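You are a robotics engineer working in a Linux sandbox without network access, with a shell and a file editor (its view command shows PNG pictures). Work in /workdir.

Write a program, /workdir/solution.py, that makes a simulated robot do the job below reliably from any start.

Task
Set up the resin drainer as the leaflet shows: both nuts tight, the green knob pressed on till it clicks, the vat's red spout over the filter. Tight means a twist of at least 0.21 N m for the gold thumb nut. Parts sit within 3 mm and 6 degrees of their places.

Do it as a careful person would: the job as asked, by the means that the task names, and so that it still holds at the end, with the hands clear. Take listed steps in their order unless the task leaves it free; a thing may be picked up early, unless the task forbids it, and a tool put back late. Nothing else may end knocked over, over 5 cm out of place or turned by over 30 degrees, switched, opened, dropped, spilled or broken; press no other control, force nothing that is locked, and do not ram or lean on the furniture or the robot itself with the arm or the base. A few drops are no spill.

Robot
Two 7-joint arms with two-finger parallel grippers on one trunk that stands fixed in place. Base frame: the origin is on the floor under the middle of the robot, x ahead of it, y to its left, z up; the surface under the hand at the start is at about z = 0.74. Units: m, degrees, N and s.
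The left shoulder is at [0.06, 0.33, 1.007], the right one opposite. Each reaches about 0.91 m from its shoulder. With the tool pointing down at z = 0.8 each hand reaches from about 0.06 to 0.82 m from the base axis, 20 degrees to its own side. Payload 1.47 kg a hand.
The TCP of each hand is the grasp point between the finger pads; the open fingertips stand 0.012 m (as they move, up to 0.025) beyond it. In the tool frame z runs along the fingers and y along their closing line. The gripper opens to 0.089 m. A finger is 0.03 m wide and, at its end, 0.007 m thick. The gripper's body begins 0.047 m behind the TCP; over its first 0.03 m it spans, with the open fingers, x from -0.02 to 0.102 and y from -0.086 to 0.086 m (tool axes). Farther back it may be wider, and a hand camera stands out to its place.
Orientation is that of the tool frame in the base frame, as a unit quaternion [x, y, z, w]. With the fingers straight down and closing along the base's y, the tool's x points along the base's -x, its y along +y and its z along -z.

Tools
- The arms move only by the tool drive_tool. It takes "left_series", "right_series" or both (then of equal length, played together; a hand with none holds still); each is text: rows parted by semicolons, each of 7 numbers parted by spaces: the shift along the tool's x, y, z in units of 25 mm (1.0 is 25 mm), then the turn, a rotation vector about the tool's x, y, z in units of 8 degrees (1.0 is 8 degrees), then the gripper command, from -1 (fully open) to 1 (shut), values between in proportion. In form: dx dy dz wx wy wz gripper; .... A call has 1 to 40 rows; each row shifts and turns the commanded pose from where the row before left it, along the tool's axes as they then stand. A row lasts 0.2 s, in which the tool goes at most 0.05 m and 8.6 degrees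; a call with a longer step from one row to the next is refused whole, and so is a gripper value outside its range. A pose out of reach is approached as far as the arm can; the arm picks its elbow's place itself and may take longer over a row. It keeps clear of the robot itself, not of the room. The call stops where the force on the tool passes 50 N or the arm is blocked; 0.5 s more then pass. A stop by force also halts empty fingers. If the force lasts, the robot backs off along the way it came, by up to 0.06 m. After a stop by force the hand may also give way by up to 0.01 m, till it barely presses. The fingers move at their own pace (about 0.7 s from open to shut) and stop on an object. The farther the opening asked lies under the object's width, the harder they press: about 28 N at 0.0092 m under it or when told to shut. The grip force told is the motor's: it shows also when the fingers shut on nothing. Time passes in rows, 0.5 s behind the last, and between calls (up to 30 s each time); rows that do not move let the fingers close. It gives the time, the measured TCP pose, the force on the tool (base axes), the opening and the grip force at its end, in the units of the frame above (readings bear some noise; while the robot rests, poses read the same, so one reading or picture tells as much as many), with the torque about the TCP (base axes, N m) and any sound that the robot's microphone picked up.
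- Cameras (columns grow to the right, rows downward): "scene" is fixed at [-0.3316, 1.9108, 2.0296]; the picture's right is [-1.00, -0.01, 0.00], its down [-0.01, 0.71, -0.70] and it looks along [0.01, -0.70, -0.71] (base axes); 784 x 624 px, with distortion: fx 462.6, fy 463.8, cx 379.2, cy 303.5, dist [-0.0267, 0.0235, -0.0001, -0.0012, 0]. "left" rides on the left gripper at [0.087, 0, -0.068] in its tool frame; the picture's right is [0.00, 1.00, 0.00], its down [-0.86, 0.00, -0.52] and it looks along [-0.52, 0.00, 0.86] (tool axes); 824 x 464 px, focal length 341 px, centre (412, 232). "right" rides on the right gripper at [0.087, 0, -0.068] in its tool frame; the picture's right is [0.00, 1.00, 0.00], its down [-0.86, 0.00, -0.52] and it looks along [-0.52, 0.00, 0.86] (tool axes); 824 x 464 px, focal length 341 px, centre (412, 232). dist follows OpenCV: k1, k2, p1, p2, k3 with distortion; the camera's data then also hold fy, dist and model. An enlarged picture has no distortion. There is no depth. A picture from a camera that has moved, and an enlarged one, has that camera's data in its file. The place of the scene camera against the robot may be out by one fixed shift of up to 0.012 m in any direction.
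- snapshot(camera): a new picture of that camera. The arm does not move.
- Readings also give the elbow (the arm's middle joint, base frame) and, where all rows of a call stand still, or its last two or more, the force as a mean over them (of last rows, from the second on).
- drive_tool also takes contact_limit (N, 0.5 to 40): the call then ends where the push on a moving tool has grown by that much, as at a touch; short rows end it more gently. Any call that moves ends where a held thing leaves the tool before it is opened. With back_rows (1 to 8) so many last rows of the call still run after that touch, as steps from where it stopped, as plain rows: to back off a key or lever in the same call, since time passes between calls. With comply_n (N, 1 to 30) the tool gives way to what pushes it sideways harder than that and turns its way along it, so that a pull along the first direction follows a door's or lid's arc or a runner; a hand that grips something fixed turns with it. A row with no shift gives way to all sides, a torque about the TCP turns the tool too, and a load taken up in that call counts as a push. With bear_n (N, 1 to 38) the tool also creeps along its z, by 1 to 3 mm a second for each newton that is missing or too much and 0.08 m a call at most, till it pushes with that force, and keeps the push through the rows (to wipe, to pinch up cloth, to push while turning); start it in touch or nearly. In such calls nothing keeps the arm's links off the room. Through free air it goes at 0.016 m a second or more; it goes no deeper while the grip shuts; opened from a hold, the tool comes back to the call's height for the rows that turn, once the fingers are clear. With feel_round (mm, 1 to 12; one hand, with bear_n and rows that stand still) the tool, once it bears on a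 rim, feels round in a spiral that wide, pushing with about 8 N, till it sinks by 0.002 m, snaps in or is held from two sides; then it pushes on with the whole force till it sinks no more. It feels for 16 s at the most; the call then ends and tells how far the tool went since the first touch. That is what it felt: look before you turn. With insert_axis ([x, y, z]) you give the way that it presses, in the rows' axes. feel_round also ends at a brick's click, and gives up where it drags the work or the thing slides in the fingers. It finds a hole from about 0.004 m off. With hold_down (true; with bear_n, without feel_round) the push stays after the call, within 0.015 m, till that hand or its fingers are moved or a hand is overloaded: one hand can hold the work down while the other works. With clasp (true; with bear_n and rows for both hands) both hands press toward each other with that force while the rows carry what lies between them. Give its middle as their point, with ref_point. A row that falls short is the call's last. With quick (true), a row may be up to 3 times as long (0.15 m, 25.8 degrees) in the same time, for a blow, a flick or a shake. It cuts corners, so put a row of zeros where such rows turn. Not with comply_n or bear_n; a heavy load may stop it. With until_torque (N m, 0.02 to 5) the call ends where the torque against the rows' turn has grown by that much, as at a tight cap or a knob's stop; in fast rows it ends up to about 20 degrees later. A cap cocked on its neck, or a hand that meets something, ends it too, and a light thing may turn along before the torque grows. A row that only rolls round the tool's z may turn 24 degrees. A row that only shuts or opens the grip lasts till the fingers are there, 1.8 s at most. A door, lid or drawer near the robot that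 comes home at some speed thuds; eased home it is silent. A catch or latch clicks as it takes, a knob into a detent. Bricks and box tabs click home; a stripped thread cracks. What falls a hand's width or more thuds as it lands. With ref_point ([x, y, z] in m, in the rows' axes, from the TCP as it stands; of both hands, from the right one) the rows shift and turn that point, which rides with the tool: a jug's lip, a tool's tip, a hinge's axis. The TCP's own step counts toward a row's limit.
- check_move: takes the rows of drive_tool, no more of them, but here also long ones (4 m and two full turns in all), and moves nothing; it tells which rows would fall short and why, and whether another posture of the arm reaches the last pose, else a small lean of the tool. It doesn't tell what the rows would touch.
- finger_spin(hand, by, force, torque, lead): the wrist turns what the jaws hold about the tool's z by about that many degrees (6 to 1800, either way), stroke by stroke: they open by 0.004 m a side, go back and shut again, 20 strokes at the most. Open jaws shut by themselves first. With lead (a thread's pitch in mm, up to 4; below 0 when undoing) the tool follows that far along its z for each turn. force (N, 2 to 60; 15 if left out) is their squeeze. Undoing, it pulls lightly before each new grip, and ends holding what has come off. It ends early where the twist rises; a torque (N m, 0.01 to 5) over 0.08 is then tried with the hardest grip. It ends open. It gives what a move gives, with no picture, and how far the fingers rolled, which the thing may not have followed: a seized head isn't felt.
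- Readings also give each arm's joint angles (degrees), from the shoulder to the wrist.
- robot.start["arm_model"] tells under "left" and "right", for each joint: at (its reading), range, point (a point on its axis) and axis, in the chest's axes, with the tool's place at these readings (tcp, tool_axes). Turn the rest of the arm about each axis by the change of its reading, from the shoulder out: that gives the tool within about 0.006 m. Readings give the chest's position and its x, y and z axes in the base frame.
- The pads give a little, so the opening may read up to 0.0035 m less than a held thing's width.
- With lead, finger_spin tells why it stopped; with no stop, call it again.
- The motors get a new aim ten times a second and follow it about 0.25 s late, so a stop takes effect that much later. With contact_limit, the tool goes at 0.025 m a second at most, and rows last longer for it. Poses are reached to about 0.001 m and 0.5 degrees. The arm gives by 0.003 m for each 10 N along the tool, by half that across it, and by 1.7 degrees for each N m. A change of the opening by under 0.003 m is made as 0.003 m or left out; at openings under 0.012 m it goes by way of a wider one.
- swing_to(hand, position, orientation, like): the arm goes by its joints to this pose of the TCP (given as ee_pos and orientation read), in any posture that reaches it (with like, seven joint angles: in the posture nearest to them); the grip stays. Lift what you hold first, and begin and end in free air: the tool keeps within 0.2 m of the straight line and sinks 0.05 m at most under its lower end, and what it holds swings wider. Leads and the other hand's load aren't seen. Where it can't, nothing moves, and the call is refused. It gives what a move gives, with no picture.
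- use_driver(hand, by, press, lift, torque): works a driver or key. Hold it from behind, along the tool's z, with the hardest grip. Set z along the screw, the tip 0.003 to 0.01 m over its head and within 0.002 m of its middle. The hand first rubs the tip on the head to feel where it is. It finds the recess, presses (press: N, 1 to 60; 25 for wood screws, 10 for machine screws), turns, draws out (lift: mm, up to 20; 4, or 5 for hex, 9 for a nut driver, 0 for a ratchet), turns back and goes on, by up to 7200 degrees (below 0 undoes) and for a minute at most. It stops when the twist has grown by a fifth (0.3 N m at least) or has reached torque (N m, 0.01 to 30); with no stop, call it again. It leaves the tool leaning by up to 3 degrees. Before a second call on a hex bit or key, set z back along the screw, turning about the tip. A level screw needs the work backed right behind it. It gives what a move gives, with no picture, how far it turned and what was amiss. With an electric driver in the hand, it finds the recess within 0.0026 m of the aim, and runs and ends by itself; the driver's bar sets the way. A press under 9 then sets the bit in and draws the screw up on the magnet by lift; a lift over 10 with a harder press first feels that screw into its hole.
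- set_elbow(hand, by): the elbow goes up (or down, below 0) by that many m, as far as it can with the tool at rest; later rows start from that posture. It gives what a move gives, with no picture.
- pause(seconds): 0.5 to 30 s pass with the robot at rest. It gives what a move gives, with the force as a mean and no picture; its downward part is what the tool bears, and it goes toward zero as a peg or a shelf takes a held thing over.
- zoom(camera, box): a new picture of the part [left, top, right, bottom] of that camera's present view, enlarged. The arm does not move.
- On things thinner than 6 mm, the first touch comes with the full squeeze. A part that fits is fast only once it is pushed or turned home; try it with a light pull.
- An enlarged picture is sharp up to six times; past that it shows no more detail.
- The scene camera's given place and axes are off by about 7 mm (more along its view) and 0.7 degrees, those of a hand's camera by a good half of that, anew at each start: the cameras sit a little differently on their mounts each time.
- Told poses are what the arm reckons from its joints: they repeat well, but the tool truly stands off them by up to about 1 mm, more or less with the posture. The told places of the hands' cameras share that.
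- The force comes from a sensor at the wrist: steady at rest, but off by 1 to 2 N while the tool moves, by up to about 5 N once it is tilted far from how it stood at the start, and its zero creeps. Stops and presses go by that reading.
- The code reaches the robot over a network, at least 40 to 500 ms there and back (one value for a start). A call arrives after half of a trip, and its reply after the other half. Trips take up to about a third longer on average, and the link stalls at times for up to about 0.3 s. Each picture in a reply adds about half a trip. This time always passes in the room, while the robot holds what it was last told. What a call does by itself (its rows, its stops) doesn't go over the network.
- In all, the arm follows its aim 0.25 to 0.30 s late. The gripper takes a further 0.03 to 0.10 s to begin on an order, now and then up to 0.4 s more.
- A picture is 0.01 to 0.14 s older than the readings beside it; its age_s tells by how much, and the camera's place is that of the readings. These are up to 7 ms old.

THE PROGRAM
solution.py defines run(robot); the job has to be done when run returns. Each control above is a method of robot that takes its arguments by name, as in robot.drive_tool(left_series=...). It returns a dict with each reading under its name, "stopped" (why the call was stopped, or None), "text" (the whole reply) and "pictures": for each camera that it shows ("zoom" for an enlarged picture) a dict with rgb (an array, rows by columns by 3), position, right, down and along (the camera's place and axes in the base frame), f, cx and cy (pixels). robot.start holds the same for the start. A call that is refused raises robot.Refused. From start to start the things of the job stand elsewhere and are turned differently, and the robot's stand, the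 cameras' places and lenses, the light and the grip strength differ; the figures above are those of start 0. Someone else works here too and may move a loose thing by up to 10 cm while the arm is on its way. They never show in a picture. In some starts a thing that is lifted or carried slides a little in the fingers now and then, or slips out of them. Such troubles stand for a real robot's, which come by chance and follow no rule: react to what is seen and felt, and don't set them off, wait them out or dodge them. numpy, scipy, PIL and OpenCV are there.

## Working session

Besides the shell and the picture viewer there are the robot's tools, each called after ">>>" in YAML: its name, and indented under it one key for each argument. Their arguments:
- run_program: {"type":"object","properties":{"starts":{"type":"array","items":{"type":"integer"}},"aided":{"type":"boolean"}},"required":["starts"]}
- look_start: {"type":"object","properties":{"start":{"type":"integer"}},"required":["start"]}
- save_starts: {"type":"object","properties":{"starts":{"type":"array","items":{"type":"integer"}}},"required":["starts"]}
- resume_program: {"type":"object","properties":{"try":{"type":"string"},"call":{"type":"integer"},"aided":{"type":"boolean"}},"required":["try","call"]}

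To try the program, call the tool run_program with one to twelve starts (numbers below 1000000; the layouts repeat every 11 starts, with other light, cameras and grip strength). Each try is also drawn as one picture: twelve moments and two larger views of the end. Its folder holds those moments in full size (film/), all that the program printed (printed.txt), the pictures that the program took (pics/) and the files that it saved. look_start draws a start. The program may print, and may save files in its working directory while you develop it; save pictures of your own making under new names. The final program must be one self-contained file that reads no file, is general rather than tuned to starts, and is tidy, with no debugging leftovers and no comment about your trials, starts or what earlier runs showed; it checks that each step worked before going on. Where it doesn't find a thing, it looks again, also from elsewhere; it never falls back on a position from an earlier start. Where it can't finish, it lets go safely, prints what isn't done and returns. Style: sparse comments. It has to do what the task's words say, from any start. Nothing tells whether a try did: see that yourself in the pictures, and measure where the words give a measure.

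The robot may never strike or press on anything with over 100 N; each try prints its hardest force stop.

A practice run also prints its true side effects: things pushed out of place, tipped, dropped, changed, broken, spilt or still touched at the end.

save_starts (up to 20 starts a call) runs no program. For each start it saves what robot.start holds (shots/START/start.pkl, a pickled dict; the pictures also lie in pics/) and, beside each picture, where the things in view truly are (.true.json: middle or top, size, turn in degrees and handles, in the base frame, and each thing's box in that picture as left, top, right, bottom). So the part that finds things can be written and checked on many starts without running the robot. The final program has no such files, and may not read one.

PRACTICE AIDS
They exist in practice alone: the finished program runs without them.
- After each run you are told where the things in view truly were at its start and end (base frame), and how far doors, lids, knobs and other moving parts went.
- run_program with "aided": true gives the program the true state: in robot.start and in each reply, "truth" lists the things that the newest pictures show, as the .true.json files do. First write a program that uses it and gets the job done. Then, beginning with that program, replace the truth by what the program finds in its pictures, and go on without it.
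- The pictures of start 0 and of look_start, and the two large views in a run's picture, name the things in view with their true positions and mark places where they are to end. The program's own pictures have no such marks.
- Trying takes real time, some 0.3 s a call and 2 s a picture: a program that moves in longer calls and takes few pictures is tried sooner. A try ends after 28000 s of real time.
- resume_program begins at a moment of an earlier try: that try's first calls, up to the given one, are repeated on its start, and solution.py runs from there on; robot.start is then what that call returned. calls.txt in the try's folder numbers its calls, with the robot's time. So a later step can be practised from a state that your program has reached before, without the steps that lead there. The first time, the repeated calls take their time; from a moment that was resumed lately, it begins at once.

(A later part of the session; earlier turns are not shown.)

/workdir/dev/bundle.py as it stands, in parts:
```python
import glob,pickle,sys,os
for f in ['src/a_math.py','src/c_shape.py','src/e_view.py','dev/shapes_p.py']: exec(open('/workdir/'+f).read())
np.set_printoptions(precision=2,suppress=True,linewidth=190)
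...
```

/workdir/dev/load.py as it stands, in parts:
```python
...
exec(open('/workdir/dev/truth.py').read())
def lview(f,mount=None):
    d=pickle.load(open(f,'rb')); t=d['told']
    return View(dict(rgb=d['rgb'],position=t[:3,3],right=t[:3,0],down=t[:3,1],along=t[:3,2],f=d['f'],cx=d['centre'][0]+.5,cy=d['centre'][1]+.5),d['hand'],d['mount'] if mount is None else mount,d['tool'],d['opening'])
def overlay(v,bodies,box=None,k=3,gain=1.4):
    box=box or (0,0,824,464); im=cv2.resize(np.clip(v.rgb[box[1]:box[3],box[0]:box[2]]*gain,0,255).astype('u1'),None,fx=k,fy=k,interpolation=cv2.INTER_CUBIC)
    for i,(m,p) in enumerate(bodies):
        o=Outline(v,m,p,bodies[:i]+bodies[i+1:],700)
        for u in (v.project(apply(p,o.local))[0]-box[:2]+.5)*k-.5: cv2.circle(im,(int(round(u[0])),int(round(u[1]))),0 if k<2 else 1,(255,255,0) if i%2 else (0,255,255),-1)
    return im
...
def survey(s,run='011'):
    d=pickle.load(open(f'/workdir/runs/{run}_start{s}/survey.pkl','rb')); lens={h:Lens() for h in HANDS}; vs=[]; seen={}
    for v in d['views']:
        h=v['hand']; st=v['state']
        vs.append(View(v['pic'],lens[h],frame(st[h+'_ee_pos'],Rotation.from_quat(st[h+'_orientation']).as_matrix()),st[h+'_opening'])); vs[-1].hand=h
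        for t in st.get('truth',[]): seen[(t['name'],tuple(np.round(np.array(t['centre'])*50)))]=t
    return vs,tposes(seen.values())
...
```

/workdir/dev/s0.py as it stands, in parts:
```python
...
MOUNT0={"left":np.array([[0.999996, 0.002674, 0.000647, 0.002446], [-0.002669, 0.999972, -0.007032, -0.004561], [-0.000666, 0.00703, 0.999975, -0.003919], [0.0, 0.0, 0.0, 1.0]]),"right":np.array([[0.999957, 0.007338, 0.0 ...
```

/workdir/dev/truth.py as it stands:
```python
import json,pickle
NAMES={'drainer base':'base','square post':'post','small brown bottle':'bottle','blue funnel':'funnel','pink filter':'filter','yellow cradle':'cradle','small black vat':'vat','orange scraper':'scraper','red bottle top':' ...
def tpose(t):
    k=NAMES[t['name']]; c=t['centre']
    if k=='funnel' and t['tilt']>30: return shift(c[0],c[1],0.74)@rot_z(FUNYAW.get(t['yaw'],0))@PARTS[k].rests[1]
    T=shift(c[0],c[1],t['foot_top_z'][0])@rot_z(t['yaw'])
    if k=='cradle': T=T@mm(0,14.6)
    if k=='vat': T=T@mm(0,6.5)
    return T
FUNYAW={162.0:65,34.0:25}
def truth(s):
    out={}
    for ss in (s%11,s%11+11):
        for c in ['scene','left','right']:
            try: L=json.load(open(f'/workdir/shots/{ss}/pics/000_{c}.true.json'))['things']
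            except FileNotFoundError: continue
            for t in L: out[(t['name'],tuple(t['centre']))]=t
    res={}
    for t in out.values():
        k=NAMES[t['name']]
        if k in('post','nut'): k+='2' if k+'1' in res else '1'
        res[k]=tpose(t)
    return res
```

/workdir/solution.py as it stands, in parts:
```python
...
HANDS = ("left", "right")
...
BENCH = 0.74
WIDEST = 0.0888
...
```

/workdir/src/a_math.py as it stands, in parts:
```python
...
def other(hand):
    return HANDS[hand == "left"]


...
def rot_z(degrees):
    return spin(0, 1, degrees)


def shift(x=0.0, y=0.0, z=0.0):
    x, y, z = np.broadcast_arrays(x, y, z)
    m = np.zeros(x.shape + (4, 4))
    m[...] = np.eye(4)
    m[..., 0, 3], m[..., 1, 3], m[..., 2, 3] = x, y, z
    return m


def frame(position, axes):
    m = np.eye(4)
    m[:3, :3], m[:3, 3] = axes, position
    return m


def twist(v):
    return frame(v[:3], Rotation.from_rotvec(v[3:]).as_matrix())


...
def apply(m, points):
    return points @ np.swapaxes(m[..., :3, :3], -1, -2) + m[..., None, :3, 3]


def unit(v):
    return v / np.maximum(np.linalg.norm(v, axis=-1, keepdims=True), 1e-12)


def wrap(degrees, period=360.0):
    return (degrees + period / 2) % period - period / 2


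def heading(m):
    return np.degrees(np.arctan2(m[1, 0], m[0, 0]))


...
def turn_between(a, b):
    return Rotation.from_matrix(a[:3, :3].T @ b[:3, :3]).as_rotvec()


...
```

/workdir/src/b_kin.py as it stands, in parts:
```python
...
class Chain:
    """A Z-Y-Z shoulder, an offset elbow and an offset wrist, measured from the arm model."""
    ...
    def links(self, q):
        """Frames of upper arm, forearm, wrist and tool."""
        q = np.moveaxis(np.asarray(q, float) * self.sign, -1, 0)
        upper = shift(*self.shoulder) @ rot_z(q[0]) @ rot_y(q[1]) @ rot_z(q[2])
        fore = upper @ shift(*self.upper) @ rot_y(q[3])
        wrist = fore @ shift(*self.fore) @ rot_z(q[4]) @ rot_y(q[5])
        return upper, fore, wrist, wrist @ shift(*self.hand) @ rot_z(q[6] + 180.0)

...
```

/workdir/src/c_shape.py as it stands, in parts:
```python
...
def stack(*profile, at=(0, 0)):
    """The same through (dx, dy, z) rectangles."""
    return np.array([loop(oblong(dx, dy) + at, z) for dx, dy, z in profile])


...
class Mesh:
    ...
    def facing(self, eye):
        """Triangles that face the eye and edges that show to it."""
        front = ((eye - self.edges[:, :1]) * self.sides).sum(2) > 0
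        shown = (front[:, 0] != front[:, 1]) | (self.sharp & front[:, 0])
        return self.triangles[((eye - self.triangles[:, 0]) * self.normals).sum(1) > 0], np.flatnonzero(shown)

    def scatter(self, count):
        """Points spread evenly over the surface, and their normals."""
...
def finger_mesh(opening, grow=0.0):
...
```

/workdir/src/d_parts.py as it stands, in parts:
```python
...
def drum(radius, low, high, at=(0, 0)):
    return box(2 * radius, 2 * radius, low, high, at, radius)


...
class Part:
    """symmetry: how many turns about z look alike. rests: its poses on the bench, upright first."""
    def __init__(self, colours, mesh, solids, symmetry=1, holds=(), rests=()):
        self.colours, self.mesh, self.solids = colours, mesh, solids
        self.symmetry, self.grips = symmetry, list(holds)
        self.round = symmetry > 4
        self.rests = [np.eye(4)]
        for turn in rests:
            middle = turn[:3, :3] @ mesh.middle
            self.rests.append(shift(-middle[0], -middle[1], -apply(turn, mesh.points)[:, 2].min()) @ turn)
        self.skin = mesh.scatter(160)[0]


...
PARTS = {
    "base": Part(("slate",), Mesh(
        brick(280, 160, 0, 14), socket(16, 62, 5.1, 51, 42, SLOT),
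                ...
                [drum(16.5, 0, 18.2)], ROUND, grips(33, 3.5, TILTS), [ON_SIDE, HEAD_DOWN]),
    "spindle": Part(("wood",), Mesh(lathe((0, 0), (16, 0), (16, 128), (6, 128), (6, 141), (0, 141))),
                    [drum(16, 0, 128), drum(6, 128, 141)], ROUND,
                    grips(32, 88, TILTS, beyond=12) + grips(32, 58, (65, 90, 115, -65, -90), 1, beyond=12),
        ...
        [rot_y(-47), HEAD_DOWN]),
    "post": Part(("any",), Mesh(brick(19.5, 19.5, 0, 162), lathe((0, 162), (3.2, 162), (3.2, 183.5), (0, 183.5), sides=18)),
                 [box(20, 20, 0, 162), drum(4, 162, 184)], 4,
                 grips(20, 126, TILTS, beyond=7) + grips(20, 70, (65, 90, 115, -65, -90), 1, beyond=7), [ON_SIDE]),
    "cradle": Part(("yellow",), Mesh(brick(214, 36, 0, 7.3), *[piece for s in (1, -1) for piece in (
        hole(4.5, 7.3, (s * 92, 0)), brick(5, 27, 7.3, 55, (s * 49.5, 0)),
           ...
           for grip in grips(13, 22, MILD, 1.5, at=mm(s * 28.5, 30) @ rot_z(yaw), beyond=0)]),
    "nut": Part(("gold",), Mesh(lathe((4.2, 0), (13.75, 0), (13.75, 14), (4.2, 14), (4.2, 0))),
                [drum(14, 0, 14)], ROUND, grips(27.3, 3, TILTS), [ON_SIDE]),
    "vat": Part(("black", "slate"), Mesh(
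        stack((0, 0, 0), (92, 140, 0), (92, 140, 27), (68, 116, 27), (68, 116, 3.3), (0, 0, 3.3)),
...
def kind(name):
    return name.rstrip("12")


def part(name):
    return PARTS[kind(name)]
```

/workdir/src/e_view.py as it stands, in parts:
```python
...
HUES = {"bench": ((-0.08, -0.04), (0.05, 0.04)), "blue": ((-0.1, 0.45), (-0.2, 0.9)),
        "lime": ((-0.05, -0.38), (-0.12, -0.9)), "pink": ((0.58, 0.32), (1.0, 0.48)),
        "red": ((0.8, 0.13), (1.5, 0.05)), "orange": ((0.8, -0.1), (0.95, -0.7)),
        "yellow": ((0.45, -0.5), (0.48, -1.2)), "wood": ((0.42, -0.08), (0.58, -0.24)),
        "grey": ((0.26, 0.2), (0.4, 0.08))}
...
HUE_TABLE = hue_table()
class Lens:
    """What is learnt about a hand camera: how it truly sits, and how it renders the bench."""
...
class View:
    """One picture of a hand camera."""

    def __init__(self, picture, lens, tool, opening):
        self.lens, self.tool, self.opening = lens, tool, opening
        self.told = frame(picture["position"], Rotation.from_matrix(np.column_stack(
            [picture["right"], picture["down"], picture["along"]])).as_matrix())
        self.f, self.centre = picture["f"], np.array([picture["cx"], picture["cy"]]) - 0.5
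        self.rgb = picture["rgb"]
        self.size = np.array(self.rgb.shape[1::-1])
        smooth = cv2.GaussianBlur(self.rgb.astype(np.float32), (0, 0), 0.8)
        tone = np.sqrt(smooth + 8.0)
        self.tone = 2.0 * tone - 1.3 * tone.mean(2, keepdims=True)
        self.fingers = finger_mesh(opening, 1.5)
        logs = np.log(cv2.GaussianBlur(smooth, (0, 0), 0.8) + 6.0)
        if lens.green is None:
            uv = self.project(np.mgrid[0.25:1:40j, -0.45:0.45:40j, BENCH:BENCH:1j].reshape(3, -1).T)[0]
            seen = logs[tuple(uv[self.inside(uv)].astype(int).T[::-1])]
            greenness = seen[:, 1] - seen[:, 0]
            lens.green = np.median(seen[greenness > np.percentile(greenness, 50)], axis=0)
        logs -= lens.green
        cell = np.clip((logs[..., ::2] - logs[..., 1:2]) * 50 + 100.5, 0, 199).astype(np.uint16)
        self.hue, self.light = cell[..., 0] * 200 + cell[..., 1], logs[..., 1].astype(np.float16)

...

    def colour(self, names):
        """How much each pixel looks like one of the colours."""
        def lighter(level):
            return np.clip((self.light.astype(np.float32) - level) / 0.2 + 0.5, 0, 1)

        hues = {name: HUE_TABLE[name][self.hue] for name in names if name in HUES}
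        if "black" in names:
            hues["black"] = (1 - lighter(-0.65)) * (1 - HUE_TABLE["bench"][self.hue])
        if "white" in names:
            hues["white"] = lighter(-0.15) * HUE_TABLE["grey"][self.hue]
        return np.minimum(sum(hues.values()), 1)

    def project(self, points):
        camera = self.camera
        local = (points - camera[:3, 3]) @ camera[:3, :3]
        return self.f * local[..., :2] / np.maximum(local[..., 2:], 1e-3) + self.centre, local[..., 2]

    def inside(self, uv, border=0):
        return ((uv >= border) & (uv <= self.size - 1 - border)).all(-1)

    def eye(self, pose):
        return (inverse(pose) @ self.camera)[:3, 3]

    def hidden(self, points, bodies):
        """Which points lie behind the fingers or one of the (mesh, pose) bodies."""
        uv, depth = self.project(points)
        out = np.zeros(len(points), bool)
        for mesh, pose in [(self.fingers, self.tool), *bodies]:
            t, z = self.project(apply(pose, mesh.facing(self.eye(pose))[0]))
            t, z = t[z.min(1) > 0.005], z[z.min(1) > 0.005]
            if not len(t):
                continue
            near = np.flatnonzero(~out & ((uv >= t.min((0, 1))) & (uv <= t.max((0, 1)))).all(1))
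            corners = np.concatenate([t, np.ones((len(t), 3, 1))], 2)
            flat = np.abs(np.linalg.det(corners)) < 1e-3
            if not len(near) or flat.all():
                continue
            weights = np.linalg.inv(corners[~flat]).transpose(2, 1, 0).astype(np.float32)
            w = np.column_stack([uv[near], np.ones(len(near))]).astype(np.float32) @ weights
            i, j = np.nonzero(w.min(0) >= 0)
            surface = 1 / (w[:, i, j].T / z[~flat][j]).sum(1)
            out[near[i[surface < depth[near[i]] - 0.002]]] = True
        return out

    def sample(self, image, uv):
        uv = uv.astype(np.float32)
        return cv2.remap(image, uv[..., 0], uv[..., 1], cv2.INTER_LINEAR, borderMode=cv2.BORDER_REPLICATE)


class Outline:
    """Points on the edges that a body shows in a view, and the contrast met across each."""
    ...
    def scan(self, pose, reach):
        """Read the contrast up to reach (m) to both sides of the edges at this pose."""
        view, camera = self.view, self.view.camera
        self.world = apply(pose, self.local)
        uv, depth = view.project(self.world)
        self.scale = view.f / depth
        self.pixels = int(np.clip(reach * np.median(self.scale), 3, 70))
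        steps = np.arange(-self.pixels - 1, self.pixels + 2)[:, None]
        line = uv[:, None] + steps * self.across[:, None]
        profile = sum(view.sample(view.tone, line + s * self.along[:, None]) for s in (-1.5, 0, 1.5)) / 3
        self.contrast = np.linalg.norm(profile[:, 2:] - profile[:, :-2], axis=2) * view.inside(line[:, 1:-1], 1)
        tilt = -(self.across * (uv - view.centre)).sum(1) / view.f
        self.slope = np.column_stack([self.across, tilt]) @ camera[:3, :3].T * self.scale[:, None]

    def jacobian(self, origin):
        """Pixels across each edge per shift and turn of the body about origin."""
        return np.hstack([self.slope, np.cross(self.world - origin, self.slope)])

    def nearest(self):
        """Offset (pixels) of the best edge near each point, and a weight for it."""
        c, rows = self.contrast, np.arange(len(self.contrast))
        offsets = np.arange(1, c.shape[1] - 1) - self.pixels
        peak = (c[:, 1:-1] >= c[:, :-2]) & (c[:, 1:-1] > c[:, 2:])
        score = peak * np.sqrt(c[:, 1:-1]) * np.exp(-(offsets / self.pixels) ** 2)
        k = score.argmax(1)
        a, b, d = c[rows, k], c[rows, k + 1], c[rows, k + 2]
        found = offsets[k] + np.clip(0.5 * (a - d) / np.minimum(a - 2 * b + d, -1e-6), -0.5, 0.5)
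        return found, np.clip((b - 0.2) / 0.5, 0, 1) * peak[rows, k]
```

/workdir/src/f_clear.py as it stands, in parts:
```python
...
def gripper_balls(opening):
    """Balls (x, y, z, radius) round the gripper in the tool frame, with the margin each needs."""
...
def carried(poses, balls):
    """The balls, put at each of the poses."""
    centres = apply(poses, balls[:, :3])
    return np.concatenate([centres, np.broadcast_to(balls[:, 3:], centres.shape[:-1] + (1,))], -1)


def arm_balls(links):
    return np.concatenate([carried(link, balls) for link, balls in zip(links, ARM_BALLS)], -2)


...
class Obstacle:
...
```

View /tmp/m.png

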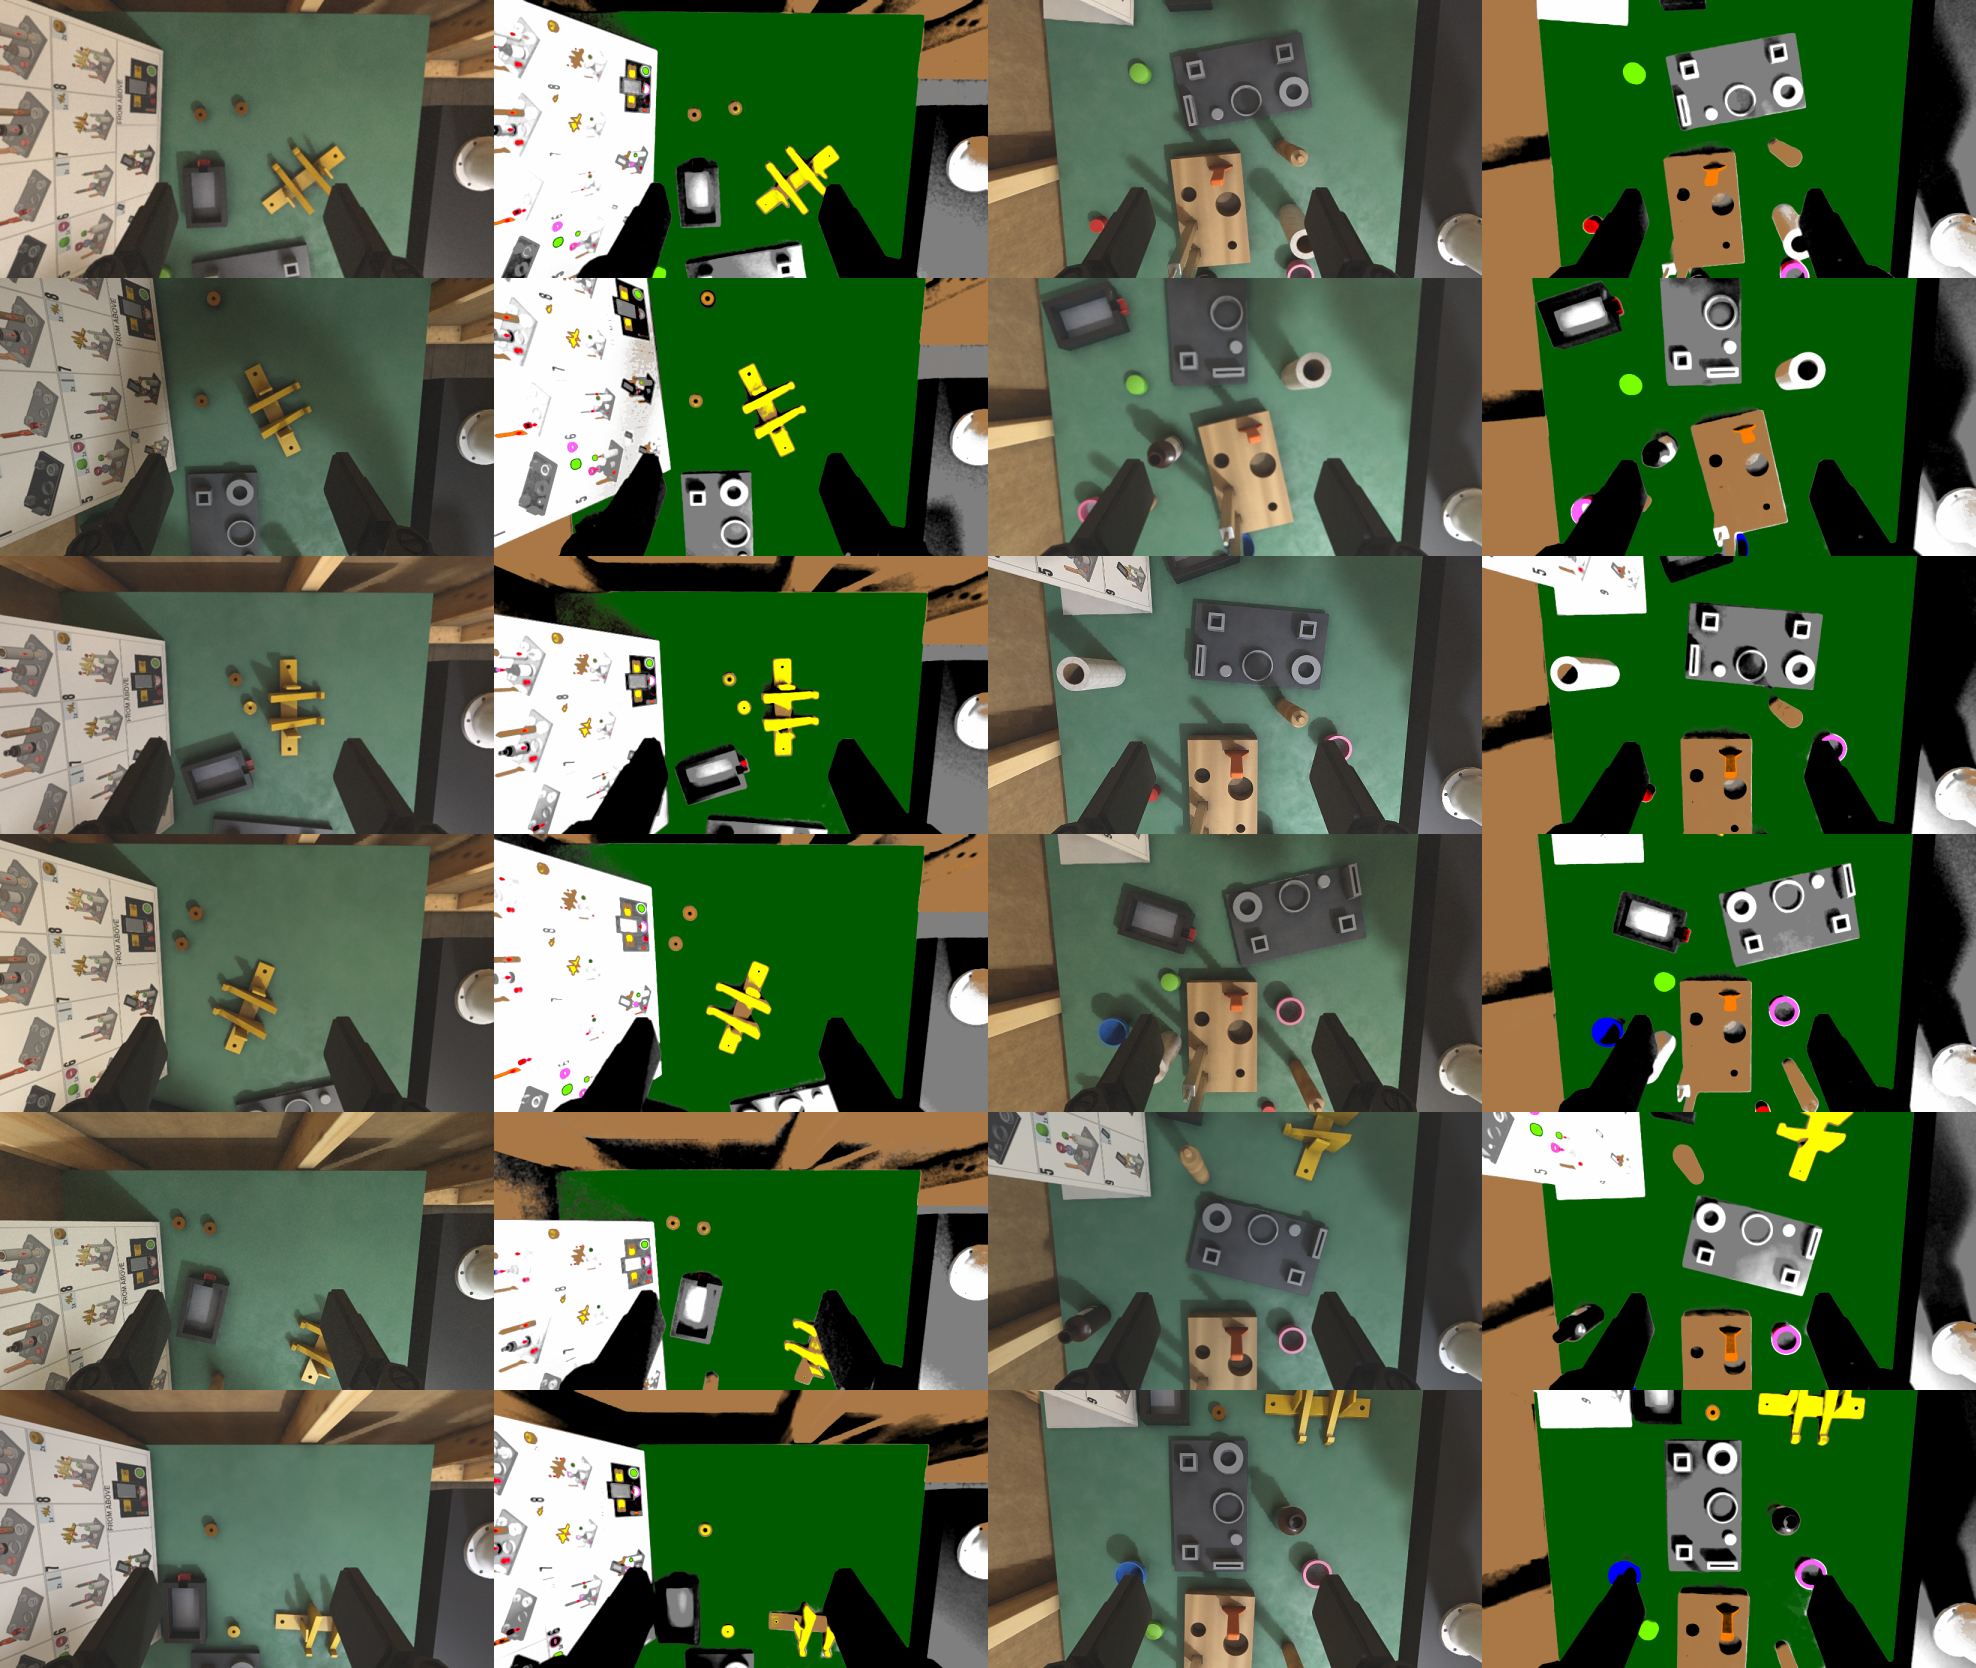

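```bash
cd /workdir; git init -q 2>/dev/null; cat > .gitignore <<'E'
runs
shots
pics
start0
*.pkl
E
git add -A >/dev/null; git -c user.name=a -c user.email=a@b commit -qm blocks; 
python3 - <<'E'
s=open('src/e_view.py').read()
s=s.replace('''    def __init__(self, picture, lens, tool, opening):
        self.lens, self.tool, self.opening = lens, tool, opening
''','''    def __init__(self, picture, lens, tool, opening, arm):
        self.lens, self.tool, self.arm = lens, tool, arm
''').replace('''        self.fingers = finger_mesh(opening, 1.5)
''','''        self.screens = [(finger_mesh(opening, 1.5), tool)]
''')
old=s[s.index('    def hidden('):s.index('            t, z = self.project(apply(pose, mesh.facing')]
new='''    def shaded(self, points, balls):
        """Which points (rows) lie behind which balls (columns)."""
        eye = self.camera[:3, 3]
        rays, centres = points - eye, balls[:, :3] - eye
        along = unit(rays) @ centres.T
        return (((centres ** 2).sum(1) - along ** 2 < balls[:, 3] ** 2) & (along > -balls[:, 3])
                & (along - balls[:, 3] < np.linalg.norm(rays, axis=1)[:, None]))

    def hidden(self, points, bodies):
        """Which points lie behind the robot or one of the (mesh, pose) bodies."""
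        uv, depth = self.project(points)
        out, bodies = self.shaded(points, self.arm).any(1), self.screens + bodies
        bounds = np.array([[*apply(pose, mesh.middle[None])[0], mesh.radius] for mesh, pose in bodies])
        for k in np.flatnonzero(self.shaded(points, bounds).any(0)):
            mesh, pose = bodies[k]
'''
s=s.replace(old,new)
s=s.replace('''    def sample(self, image, uv):''','''    def cover(self, bodies, balls=()):
        """A mask of the bodies and balls, a little wide."""
        mask = np.zeros(self.hue.shape, np.uint8)
        for mesh, pose in bodies:
            t, z = self.project(apply(pose, mesh.facing(self.eye(pose))[0]))
            for corners in t[z.min(1) > 0.005].round().astype(np.int32):
                cv2.fillConvexPoly(mask, corners, 1)
        for ball in balls:
            uv, depth = self.project(ball[:3])
            if depth > ball[3]:
                cv2.circle(mask, (int(uv[0]), int(uv[1])), int(1.2 * self.f * ball[3] / depth), 1, -1)
        return cv2.dilate(mask, np.ones((7, 7), np.uint8)).astype(np.float32)

    def plan(self, image, z, corner, cell, shape):
        """The image as it lies on the level z: rows along x, columns along y."""
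        camera = self.camera
        lens = np.array([[self.f, 0, self.centre[0]], [0, self.f, self.centre[1]], [0, 0, 1]])
        warp = lens @ camera[:3, :3].T @ np.column_stack([Y * cell, X * cell, [*corner, z] - camera[:3, 3]])
        ahead = warp[2, 0] * np.arange(shape[1]) + warp[2, 1] * np.arange(shape[0])[:, None] + warp[2, 2] > 0.03
        flat = cv2.warpPerspective(image, warp, shape[::-1], flags=cv2.INTER_LINEAR | cv2.WARP_INVERSE_MAP)
        return flat * ahead[..., None]

    def sample(self, image, uv):''')
s=s.replace('''        self.scale = view.f / depth
        self.pixels = int(np.clip(reach * np.median(self.scale), 3, 70))''','''        self.scale = view.f / np.maximum(depth, 0.03)
        self.pixels = int(np.clip(reach * np.median(self.scale), 3, 70))''')
open('src/e_view.py','w').write(s)

s=open('src/d_parts.py').read()
s=s.replace('Part(("slate",)','Part(("grey", "black")').replace('("black", "slate")','("black", "grey")').replace('("gold",)','("wood", "yellow", "orange")').replace('Part(("any",)','Part(("wood", "grey", "black")')
s=s.replace('Part(("yellow",)','Part(("yellow",)')
s=s.replace('(16, 128), (6, 128), (6, 141), (0, 141)','(16, 132), (6, 132), (6, 143), (0, 143)').replace('[drum(16, 0, 128), drum(6, 128, 141)]','[drum(16, 0, 132), drum(6, 132, 143)]')
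open('src/d_parts.py','w').write(s)
s=open('dev/load.py').read()
s=s.replace("st[h+'_opening'])); vs[-1].hand=h","st[h+'_opening'],armb(d['start'],st,other(h)))); vs[-1].hand=h")
s+='''
def armb(s0,st,h):
    chest=frame(s0["chest position"], np.array(s0["chest axes"]).T); links=Chain(s0['arm_model'][h],chest).links(st[h+'_joint angles'])
    return np.concatenate([arm_balls(links),carried(links[3],gripper_balls(WIDEST))])
'''
old=s[s.index('def lview'):s.index('def overlay')]
s=s.replace(old,'''L0={h:Lens() for h in HANDS}
def lview(f,lens=None):
    d=pickle.load(open(f,'rb')); t=d['told']
    if lens is None:
        lens=Lens(); lens.mount=d['mount']; lens.green=d.get('green',np.log(np.array([95,125,100.])).astype('f4'))
    v=View(dict(rgb=d['rgb'],position=t[:3,3],right=t[:3,0],down=t[:3,1],along=t[:3,2],f=d['f'],cx=d['centre'][0]+.5,cy=d['centre'][1]+.5),lens,d['tool'],d['opening'],d.get('arm',np.zeros((0,4)))); v.hand=d['hand']; v.opening=d['opening']
    return v
''')
open('dev/load.py','w').write(s)
E
cat > src/i_fit.py <<'E'
# ---------------------------------------------------------------- fitting shapes to pictures

UNITS = np.array([0.001] * 3 + [np.pi / 180] * 3)


class Guess:
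    """A thing's pose and its slack: mm along, then degrees about, the axes of a frame."""

    def __init__(self, name, pose, slack, about=None):
        self.name, self.part, self.pose = name, part(name), pose
        about = shift(*pose[:3, 3]) if about is None else about
        self.origin, self.moved = about[:3, 3].copy(), np.zeros(6)
        self.basis = np.kron(np.eye(2), about[:3, :3]) * slack * UNITS
        if self.part.round:
            axis = pose[:3, 2]
            if np.linalg.norm(np.cross(axis, self.origin - pose[:3, 3])) < 0.005:
                self.basis[3:] -= np.outer(axis, axis) @ self.basis[3:]
        self.outlines, self.doubt = [], np.eye(6)

    def nudge(self, step):
        move = self.basis @ step
        self.pose = shift(*self.origin) @ twist(move) @ shift(*-self.origin) @ self.pose
        self.origin, self.moved = self.origin + move[:3], self.moved + step

    def trace(self, views, others):
        outlines = (Outline(view, self.part.mesh, self.pose, others) for view in views if view.faces(self.part.mesh, self.pose))
        self.outlines = [outline for outline in outlines if len(outline.local) >= 8]

    def search(self):
        """Try a grid over the three freedoms that show most, and go to where the edges lie best."""
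        if not self.outlines:
            return
        lever = np.hstack([np.ones(3), np.full(3, 0.7 * self.part.mesh.radius)])
        for outline in self.outlines:
            outline.scan(self.pose, 3 * np.linalg.norm(self.basis * lever[:, None], 2))
        slopes = [outline.jacobian(self.origin) @ self.basis for outline in self.outlines]
        stacked = np.concatenate(slopes)
        gains, ways = np.linalg.svd(stacked / np.sqrt(len(stacked)), full_matrices=False)[1:]
        pitch = max(1.0, (np.prod(np.maximum(5 * gains[:3], 1.5)) / 6000) ** (1 / 3))
        ticks = [np.arange(-int(2.5 * gain / pitch), int(2.5 * gain / pitch) + 1) * pitch / max(gain, 1e-6)
                 for gain in gains[:3]]
        steps = np.stack(np.meshgrid(*ticks), -1).reshape(-1, 3) @ ways[:3]
        total, skip = np.zeros(len(steps)), len(stacked) // 900 + 1
        for outline, slope in zip(self.outlines, slopes):
            merit = cv2.GaussianBlur(outline.merit()[::skip], (9, 1), 0.6 * pitch)
            at = np.clip(steps @ slope[::skip].T + outline.pixels + 0.5, 0, 2 * outline.pixels).astype(np.int32)
            total += merit[np.arange(len(merit)), at].sum(1)
        self.nudge(steps[(total * skip / len(stacked) - 0.004 * ((steps + self.moved) ** 2).sum(1)).argmax()])

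    def support(self):
        """The share of the visible outline that lies on edges."""
        hits = []
        for outline in self.outlines:
            outline.scan(self.pose, 0.002)
            offset, weight = outline.nearest()
            hits.append(weight * (np.abs(offset) < 1.0 + 0.0006 * outline.scale))
        return np.concatenate(hits).mean() if hits else 0.0

    def error(self, point):
        """How far a point of the thing may still be off, in m."""
        arm = apply(self.pose, np.array([point]))[0] - self.origin
        moves = self.basis[:3] + np.cross(self.basis[3:].T, arm).T
        return np.sqrt(np.trace(moves @ self.doubt @ moves.T))


def settle(guesses, reaches, lenses=()):
    """Least squares on the edges, for the guesses and for the mounts of the lenses."""
    mount_slack = np.array([4, 4, 4, 0.5, 0.5, 0.5]) * UNITS
    size = 6 * (len(guesses) + len(lenses))
    for reach in reaches:
        rows, offsets, weights, noises = [np.zeros((0, size))], [[]], [[]], [[]]
        for k, guess in enumerate(guesses):
            for outline in guess.outlines:
                outline.scan(guess.pose, reach)
                offset, weight = outline.nearest()
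                row = np.zeros((len(offset), size // 6, 6))
                row[:, k] = outline.jacobian(guess.origin) @ guess.basis
                if outline.view.lens in lenses:
                    camera = outline.view.camera
                    row[:, len(guesses) + lenses.index(outline.view.lens)] = (
                        -outline.jacobian(camera[:3, 3]) @ np.kron(np.eye(2), camera[:3, :3]) * mount_slack)
                rows.append(row.reshape(-1, size))
                offsets.append(offset)
                weights.append(weight * min(0.5, np.sqrt(12 / len(offset))))
                noises.append(np.hypot(0.4, max(0.0003, reach / 8) * outline.scale))
        rows, offsets, weights, noises = (np.concatenate(v) for v in (rows, offsets, weights, noises))
        rows, offsets = rows / noises[:, None], offsets / noises
        moved = np.concatenate([guess.moved for guess in guesses] + [
            np.concatenate([lens.mount[:3, 3], turn_between(np.eye(4), lens.mount)]) / mount_slack for lens in lenses])
        step = np.zeros(size)
        for _ in range(4):
            weighted = rows.T * (weights / (1 + (offsets - rows @ step) ** 2 / 3) ** 1.5)
            doubt = np.linalg.inv(weighted @ rows + np.eye(size))
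            step = doubt @ (weighted @ offsets - moved)
        for k, guess in enumerate(guesses):
            guess.nudge(step[6 * k:6 * k + 6])
            guess.doubt = doubt[6 * k:6 * k + 6, 6 * k:6 * k + 6]
        for lens, change in zip(lenses, step.reshape(-1, 6)[len(guesses):]):
            lens.mount = lens.mount @ twist(change * mount_slack)


def fit(guess, views, others, first=0.002):
    guess.trace(views, others)
    guess.search()
    guess.trace(views, others)
    settle([guess], (first, 0.002, 0.0015))
    return guess


def tint(name, pose, views, others):
    """Of the thing's visible surface: the shares in its own colours and in the bench's, and its size in points."""
    thing, own, bench = part(name), [], []
    for view in views:
        points = apply(pose, thing.skin[((view.eye(pose) - thing.skin) * thing.facing).sum(1) > 0.3 * np.linalg.norm(view.eye(pose))])
        uv, depth = view.project(points)
        uv = uv[view.inside(uv, 1) & (depth > 0.03) & ~view.hidden(points, others)]
        where = tuple(uv.round().astype(int).T[::-1])
        own.append(view.colour(thing.colours, where))
        bench.append(view.colour(("bench",), where))
    own, bench = np.concatenate(own), np.concatenate(bench)
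    return (own.mean(), bench.mean(), len(own)) if len(own) else (0.0, 0.0, 0)


# ---------------------------------------------------------------- finding things by their colour

CORNER, CELL, CELLS = np.array([0.1, -0.9]), 0.005, (210, 360)


class Ballot:
    """The pictures' votes on where in space a colour is, known things left out."""

    def __init__(self, views, colours, known):
        self.views, self.sheets = views, []
        for view in views:
            valid = 1 - view.cover(view.screens, view.arm)
            for name, pose in known.items():
                if view.faces(part(name).mesh, pose):
                    cover = view.cover([(part(name).mesh, pose)])
                    valid *= 1 - cover * (1 if name == "leaflet" else view.colour(part(name).colours))
            self.sheets.append(np.dstack([view.colour(colours) * valid, valid]))

    def level(self, z):
        votes = sum(view.plan(sheet, z, CORNER, CELL, CELLS) for view, sheet in zip(self.views, self.sheets))
        return (votes[..., 0] / (votes[..., 1] + 0.4)).astype(np.float32)

    def candidates(self, name, rest, allowed, count):
        """The places where the thing's shape, resting so, holds most votes: (score, pose)."""
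        thing = part(name)
        points = apply(rest, thing.mesh.points)
        low, high = points[:, 2].min(), points[:, 2].max()
        layers = int(np.clip((high - low) / 0.012, 2, 5))
        heights = low + (np.arange(layers) + 0.5) / layers * (high - low)
        half = int(np.hypot(*points[:, :2].T).max() / CELL) + 5
        grid = np.mgrid[-half:half + 1, -half:half + 1].reshape(2, -1).T * CELL
        solid = Obstacle(thing.solids, rest)
        gaps = np.array([solid.gaps(np.column_stack([grid, np.full(len(grid), z), np.zeros(len(grid))])[:, None])
                         for z in heights]).reshape(layers, 2 * half + 1, -1)
        body = (gaps < 0.001).astype(np.float32)
        around = cv2.floodFill((gaps.min(0) < 0.004).astype(np.uint8), None, (0, 0), 2)[1] == 2
        halo = around & (gaps.min(0) < 0.018)
        kernels = (body / body.sum() - halo / halo.sum() / layers).astype(np.float32)
        levels = [self.level(BENCH + z) for z in heights]
        upright = abs(rest[2, 2]) > 0.999
        yaws = [0] if thing.round and upright else np.arange(0, 360, 7.5 if half > 20 else 15)
        scores = np.array([allowed * sum(
            cv2.filter2D(level, -1, cv2.warpAffine(kernel, cv2.getRotationMatrix2D((half, half), yaw, 1), kernel.shape))
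            for level, kernel in zip(levels, kernels)) for yaw in yaws])
        found = []
        for _ in range(count):
            k, i, j = np.unravel_index(scores.argmax(), scores.shape)
            found.append((scores[k, i, j], shift(*CORNER + np.array([i, j]) * CELL, BENCH) @ rot_z(yaws[k]) @ rest))
            near = max(4, half // 3)
            scores[np.abs(wrap(np.array(yaws) - yaws[k])) < 50, max(i - near, 0):i + near, max(j - near, 0):j + near] = 0
        return found
E
python3 - <<'E'
s=open('/workdir/src/e_view.py').read()
s=s.replace('''    def colour(self, names):
        """How much each pixel looks like one of the colours."""
        def lighter(level):
            return np.clip((self.light.astype(np.float32) - level) / 0.2 + 0.5, 0, 1)

        hues = {name: HUE_TABLE[name][self.hue] for name in names if name in HUES}
        if "black" in names:
            hues["black"] = (1 - lighter(-0.65)) * (1 - HUE_TABLE["bench"][self.hue])
        if "white" in names:
            hues["white"] = lighter(-0.15) * HUE_TABLE["grey"][self.hue]
        return np.minimum(sum(hues.values()), 1)
''','''    def colour(self, names, where=...):
        """How much each pixel looks like one of the colours."""
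        hue, light = self.hue[where], self.light[where].astype(np.float32)
        likeness = [HUE_TABLE[name][hue] for name in names if name in HUES]
        if "black" in names:
            likeness.append(np.clip((-0.55 - light) / 0.2, 0, 1) * (1 - HUE_TABLE["bench"][hue]))
        if "white" in names:
            likeness.append(np.clip((light + 0.25) / 0.2, 0, 1) * HUE_TABLE["grey"][hue])
        return np.minimum(sum(likeness), 1)
''')
s=s.replace('''    def eye(self, pose):''','''    def faces(self, mesh, pose):
        uv, depth = self.project(apply(pose, mesh.points))
        return (depth > 0.03).any() and (uv.max(0) > 0).all() and (uv.min(0) < self.size).all()

    def eye(self, pose):''')
s=s.replace('''    def nearest(self):''','''    def merit(self):
        """How much of an edge there is at each offset."""
        c = self.contrast
        ridge = c - 0.7 * cv2.blur(c, (9, 1))
        return np.sqrt(np.clip(ridge / 1.2, 0, 1)).astype(np.float32)

    def nearest(self):''')
open('/workdir/src/e_view.py','w').write(s)
s=open('/workdir/src/d_parts.py').read()
s=s.replace('self.skin = mesh.scatter(160)[0]','self.skin, self.facing = mesh.scatter(160)')
open('/workdir/src/d_parts.py','w').write(s)
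E
cat > /tmp/t.py <<'E'
exec(open('/workdir/dev/load.py').read())
def err(n,P,T):
    o=[]
    for k,t in T.items():
        if kind(k)==kind(n): o.append((np.linalg.norm((P[:3,3]-t[:3,3]))*1000, 0 if part(n).round else wrap(heading(P)-heading(t))))
    return min(o) if o else (0,0)
allowed=np.zeros(CELLS,'f4'); allowed[26:182,20:340]=1
for s in range(11):
    vs,T=survey(s); known={}; line=''; t0=time.time()
    for n in ['cradle','base','block','leaflet','vat','knob','cap','funnel','filter','roll','bottle','spindle','nut1']:
        b=Ballot(vs,part(n).colours,known); c=b.candidates(n,part(n).rests[0],allowed,4)
        e=[err(n,p,T) for _,p in c]; good=[i for i,x in enumerate(e) if x[0]<(15 if n!='leaflet' else 60) and abs(x[1])<15]
        line+=f' {n[:4]}:'+(f'{good[0]}/{c[good[0]][0]:.2f}/{e[good[0]][0]:.0f}' if good else f'X{c[0][0]:.2f}/{e[0][0]:.0f}/{e[0][1]:.0f}')+f'({c[1][0]:.2f})'
        if n in T: known[n]=T[n]
    print(s,line,round(time.time()-t0,1))
E
python3 /tmp/t.py
```

```text
0  crad:0/0.69/5(0.62) base:1/0.71/4(0.71) bloc:0/0.43/1(0.43) leaf:0/0.40/25(0.37) vat:0/0.60/3(0.58) knob:0/0.68/3(0.24) cap:0/0.59/1(0.24) funn:0/0.56/8(0.40) filt:0/0.32/10(0.18) roll:0/0.27/2(0.21) bott:0/0.36/9(0.25) spin:0/0.49/7(0.29) nut1:0/0.72/1(0.71) 5.3
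1  crad:0/0.60/2(0.54) base:0/0.77/3(0.76) bloc:0/0.52/2(0.52) leaf:0/0.37/0(0.37) vat:0/0.57/6(0.54) knob:0/0.75/4(0.15) cap:0/0.71/2(0.23) funn:X0.54/43/0(0.38) filt:0/0.37/1(0.28) roll:2/0.26/9(0.26) bott:0/0.41/2(0.34) spin:0/0.55/2(0.26) nut1:0/0.73/6(0.67) 5.4
2  crad:0/0.63/5(0.57) base:1/0.71/1(0.71) bloc:1/0.52/3(0.52) leaf:0/0.36/22(0.33) vat:0/0.58/2(0.56) knob:0/0.59/4(0.26) cap:0/0.55/3(0.24) funn:0/0.63/2(0.42) filt:0/0.23/1(0.22) roll:0/0.40/10(0.26) bott:0/0.37/8(0.31) spin:0/0.55/3(0.29) nut1:0/0.59/3(0.56) 5.3
3  crad:0/0.64/2(0.56) base:0/0.73/4(0.73) bloc:1/0.54/2(0.54) leaf:0/0.38/21(0.34) vat:0/0.57/3(0.55) knob:0/0.74/5(0.24) cap:0/0.77/3(0.21) funn:0/0.55/3(0.35) filt:0/0.37/3(0.27) roll:0/0.27/4(0.19) bott:0/0.41/6(0.27) spin:0/0.54/3(0.24) nut1:0/0.65/1(0.64) 5.7
4  crad:0/0.63/1(0.54) base:0/0.76/0(0.75) bloc:1/0.48/2(0.48) leaf:0/0.38/25(0.33) vat:0/0.58/1(0.57) knob:0/0.75/2(0.27) cap:0/0.17/12(0.15) funn:0/0.59/6(0.37) filt:0/0.38/5(0.22) roll:0/0.32/2(0.24) bott:0/0.45/4(0.29) spin:0/0.55/5(0.23) nut1:0/0.77/3(0.72) 5.4
5  crad:0/0.57/6(0.51) base:0/0.68/2(0.67) bloc:1/0.46/3(0.46) leaf:0/0.38/7(0.36) vat:0/0.58/6(0.57) knob:0/0.64/3(0.33) cap:0/0.60/6(0.22) funn:0/0.60/4(0.38) filt:2/0.20/9(0.21) roll:1/0.25/14(0.25) bott:0/0.37/2(0.29) spin:0/0.51/4(0.25) nut1:0/0.73/1(0.65) 5.3
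6  crad:0/0.60/2(0.56) base:0/0.66/4(0.66) bloc:1/0.46/3(0.46) leaf:0/0.38/18(0.37) vat:0/0.55/3(0.52) knob:0/0.70/3(0.32) cap:0/0.58/4(0.22) funn:X0.42/16/0(0.31) filt:0/0.25/3(0.23) roll:0/0.35/12(0.25) bott:0/0.37/5(0.28) spin:0/0.52/1(0.29) nut1:0/0.57/11(0.50) 5.3
7  crad:0/0.62/7(0.60) base:0/0.75/4(0.75) bloc:1/0.47/3(0.47) leaf:0/0.39/14(0.38) vat:0/0.62/1(0.59) knob:0/0.67/3(0.30) cap:0/0.51/4(0.17) funn:X0.50/36/0(0.31) filt:0/0.35/4(0.22) roll:0/0.39/6(0.31) bott:0/0.46/2(0.30) spin:0/0.43/4(0.26) nut1:0/0.62/2(0.61) 5.0
8  crad:0/0.62/1(0.58) base:0/0.75/4(0.75) bloc:0/0.45/1(0.45) leaf:X0.40/62/1(0.39) vat:0/0.61/5(0.60) knob:0/0.77/3(0.30) cap:0/0.67/2(0.15) funn:0/0.65/4(0.36) filt:0/0.40/3(0.19) roll:0/0.40/5(0.34) bott:0/0.40/6(0.35) spin:0/0.48/3(0.27) nut1:0/0.79/4(0.75) 5.0
9  crad:0/0.59/2(0.58) base:0/0.75/4(0.75) bloc:X0.40/22/-2(0.40) leaf:0/0.39/26(0.37) vat:0/0.52/4(0.52) knob:0/0.61/2(0.30) cap:0/0.49/2(0.30) funn:0/0.34/7(0.21) filt:0/0.25/8(0.21) roll:1/0.22/14(0.22) bott:0/0.45/4(0.32) spin:0/0.48/3(0.23) nut1:0/0.48/1(0.45) 5.1
10  crad:0/0.65/4(0.58) base:0/0.71/4(0.71) bloc:1/0.48/7(0.48) leaf:0/0.37/29(0.34) vat:0/0.60/2(0.59) knob:0/0.61/1(0.23) cap:0/0.58/1(0.25) funn:0/0.66/8(0.40) filt:0/0.38/2(0.26) roll:1/0.27/4(0.27) bott:0/0.37/6(0.30) spin:0/0.48/2(0.32) nut1:0/0.77/1(0.73) 5.2bash: git: command not found
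bash: git: command not found
```

```bash
cd /workdir; cat > /tmp/t.py <<'E'
exec(open('/workdir/dev/load.py').read())
allowed=np.zeros(CELLS,'f4'); allowed[26:182,20:340]=1
def bodies(P,skip=None): return [(part(n).mesh,p) for n,p in P.items() if n!=skip]
for s in range(11):
    vs,T=survey(s); known={}; t0=time.time(); lenses=[vs[0].lens,vs[1].lens]
    for n in ['cradle','base','block','vat']:
        c=Ballot(vs,part(n).colours,known).candidates(n,part(n).rests[0],allowed,2)
        known[n]=min(c,key=lambda c:abs(wrap(heading(c[1])-heading(T[n]))))[1]
    G=[Guess(n,p,(10,10,0,0,0,5)) for n,p in known.items()]
    for reaches in ((0.010,0.008,0.006),(0.005,0.004,0.003),(0.002,0.002,0.0015)):
        for g in G: g.trace(vs,bodies({h.name:h.pose for h in G},g.name))
        settle(G,reaches,lenses)
    print(s,' '.join(f'{g.name[:4]} {(g.pose[:2,3]-T[g.name][:2,3])*1000} {wrap(heading(g.pose)-heading(T[g.name])):.1f} s{g.support():.2f}' for g in G),round(time.time()-t0,1))
    print('    ',[np.r_[l.mount[:3,3]*1000,np.degrees(turn_between(np.eye(4),l.mount))].round(2) for l in lenses], np.array([np.mean([ (lambda o:np.mean(o[1]*(abs(o[0])<1.5)))(o.nearest()) for g in G for o in g.outlines if o.view is v]) for v in vs]).round(2))
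exec(open('dev/s0.py').read())
print([np.r_[m[:3,3]*1000,np.degrees(turn_between(np.eye(4),m))].round(2) for m in MOUNT0.values()])
E
python3 /tmp/t.py 2>&1 | sed 's/\([0-9]\.[0-9]\)[0-9][0-9]/\1/g'
```

```text
0 crad [1.4 1.0] 0.2 s0.88 base [0.9 1.6] 0.4 s0.84 bloc [1.2 1.4] 0.4 s0.93 vat [1.7 0.7] -0.4 s0.80 3.0
     [array([ 2.5 , -3.8 , -4.23,  0.42,  0.08, -0.2 ]), array([-3.22, -4.78, -5.59, -0.35,  0.34, -0.49])] [0.89 0.86 0.88 0.86 0.79 0.83 0.86 0.91 0.88]
1 crad [ 1.8 -2.2] 0.1 s0.87 base [ 2.4 -1.5] 0.4 s0.87 bloc [ 1.0 -0.9] 0.3 s0.85 vat [ 3.0 -1.4] 0.4 s0.69 2.9
     [array([ 0.77, -0.58,  4.21,  0.04, -0.07,  0.03]), array([-2.4 , -0.12, -1.65, -0.18, -0.01,  0.29])] [0.8  0.84 0.67 0.81 0.8  0.73 0.79 0.79 0.83]
2 crad [-1.61   0.3] -0.1 s0.84 base [-1.8  0.8] -0.2 s0.84 bloc [-1.87   0.1] 0.1 s0.90 vat [-1.65  -0.2] -0.1 s0.83 2.9
     [array([ 3.02, -2.95,  3.03, -0.07, -0.26,  0.41]), array([-3.9 , -0.26,  4.92,  0.32, -0.07, -0.13])] [0.85 0.81 0.86 0.82 0.83 0.74 0.92 0.94 0.92]
3 crad [ 0.2 -0.1] 0.7 s0.85 base [-0.5  0.0] -0.3 s0.86 bloc [-0.3  0.5] -0.0 s0.94 vat [-0.0  0.1] -0.0 s0.76 3.0
     [array([-1.66, -1.03, -5.19, -0.08,  0.01,  0.29]), array([ 0.68, -1.77,  2.33,  0.05,  0.17, -0.14])] [0.86 0.87 0.83 0.88 0.89 0.83 0.92 0.83 0.9 ]
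4 crad [0.2 0.7] -0.6 s0.87 base [0.2 0.2] -0.5 s0.87 bloc [ 0.9 -0.0] -0.2 s0.96 vat [-0.5 -0.3] 0.1 s0.82 3.0
     [array([-0.14, -1.25, -1.47,  0.01,  0.01,  0.48]), array([ 0.8 ,  0.04, -3.04, -0.29,  0.09,  0.19])] [0.84 0.92 0.78 0.93 0.82 0.8  0.88 0.89 0.92]
5 crad [-0.2  1.58 ] 0.5 s0.87 base [-1.0  1.1] -0.0 s0.86 bloc [-0.56   0.3] -0.3 s0.97 vat [-0.4  0.43 ] -0.3 s0.86 2.9
     [array([ 2.32, -2.72,  5.97, -0.24, -0.18, -0.01]), array([ 0.7 ,  1.76, 10.44, -0.39, -0.17, -0.08])] [0.92 0.91 0.92 0.91 0.77 0.84 0.85 0.89 0.92]
6 crad [ 0.0 -0.9] -0.1 s0.83 base [-0.5 -1.35 ] 0.3 s0.84 bloc [-0.7 -1.5] 0.1 s0.91 vat [ 0.7 -1.6] 0.1 s0.82 2.9
     [array([-2.32, -1.99,  0.57,  0.05,  0.11, -0.14]), array([ 0.58, -4.86,  7.89,  0.04, -0.1 , -0.09])] [0.86 0.86 0.85 0.84 0.77 0.78 0.89 0.86 0.89]
7 crad [ 0.0 -0.4] -0.1 s0.90 base [-0.0  0.44 ] -0.4 s0.89 bloc [ 0.33  -0.3] 0.3 s0.95 vat [ 0.0 -0.9] 0.5 s0.83 2.7
     [array([-0.89, -1.15,  8.65,  0.26,  0.09, -0.2 ]), array([ 1.23, -4.45, -5.05, -0.3 , -0.69, -0.18])] [0.91 0.92 0.88 0.92 0.88 0.84 0.88 0.95 0.96]
8 crad [0.6 0.0] -0.5 s0.84 base [0.78  0.0] 0.0 s0.86 bloc [ 0.6 -0.0] 0.2 s0.93 vat [ 1.2 -0.1] -0.2 s0.77 3.0
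     [array([-1.27,  2.33,  3.3 ,  0.19, -0.07, -0.07]), array([ 0.67, -2.15, -0.78, -0.42,  0.01,  0.24])] [0.65 0.88 0.83 0.87 0.84 0.85 0.92 0.91 0.86]
9 crad [2.9 3.6] -0.7 s0.54 base [ 0.8 -2.8] 0.2 s0.52 bloc [-5.6 19.3] -0.3 s0.31 vat [-3.9  4.5] -0.7 s0.49 3.0
     [array([ 1.23,  0.49,  7.61, -0.12,  0.49, -0.49]), array([ 1.99, -1.17,  1.53, -0.06, -0.28,  0.14])] [0.48 0.47 0.65 0.43 0.44 0.45 0.42 0.27 0.26]
10 crad [-0.5  0.7  ] -0.4 s0.85 base [0.0 1.1] -0.3 s0.84 bloc [0.3 0.4] -0.3 s0.94 vat [-0.4  0.0] 0.2 s0.74 3.0
     [array([ 3.92, -1.15, -4.18,  0.28,  0.38, -0.35]), array([-1.62, -1.51, -2.17, -0.14,  0.02,  0.14])] [0.86 0.92 0.82 0.89 0.77 0.76 0.83 0.8  0.67]
[array([ 2.45, -4.56, -3.92,  0.4 ,  0.04, -0.15]), array([-3.4 , -5.1 , -6.21, -0.27,  0.32, -0.42])]
```

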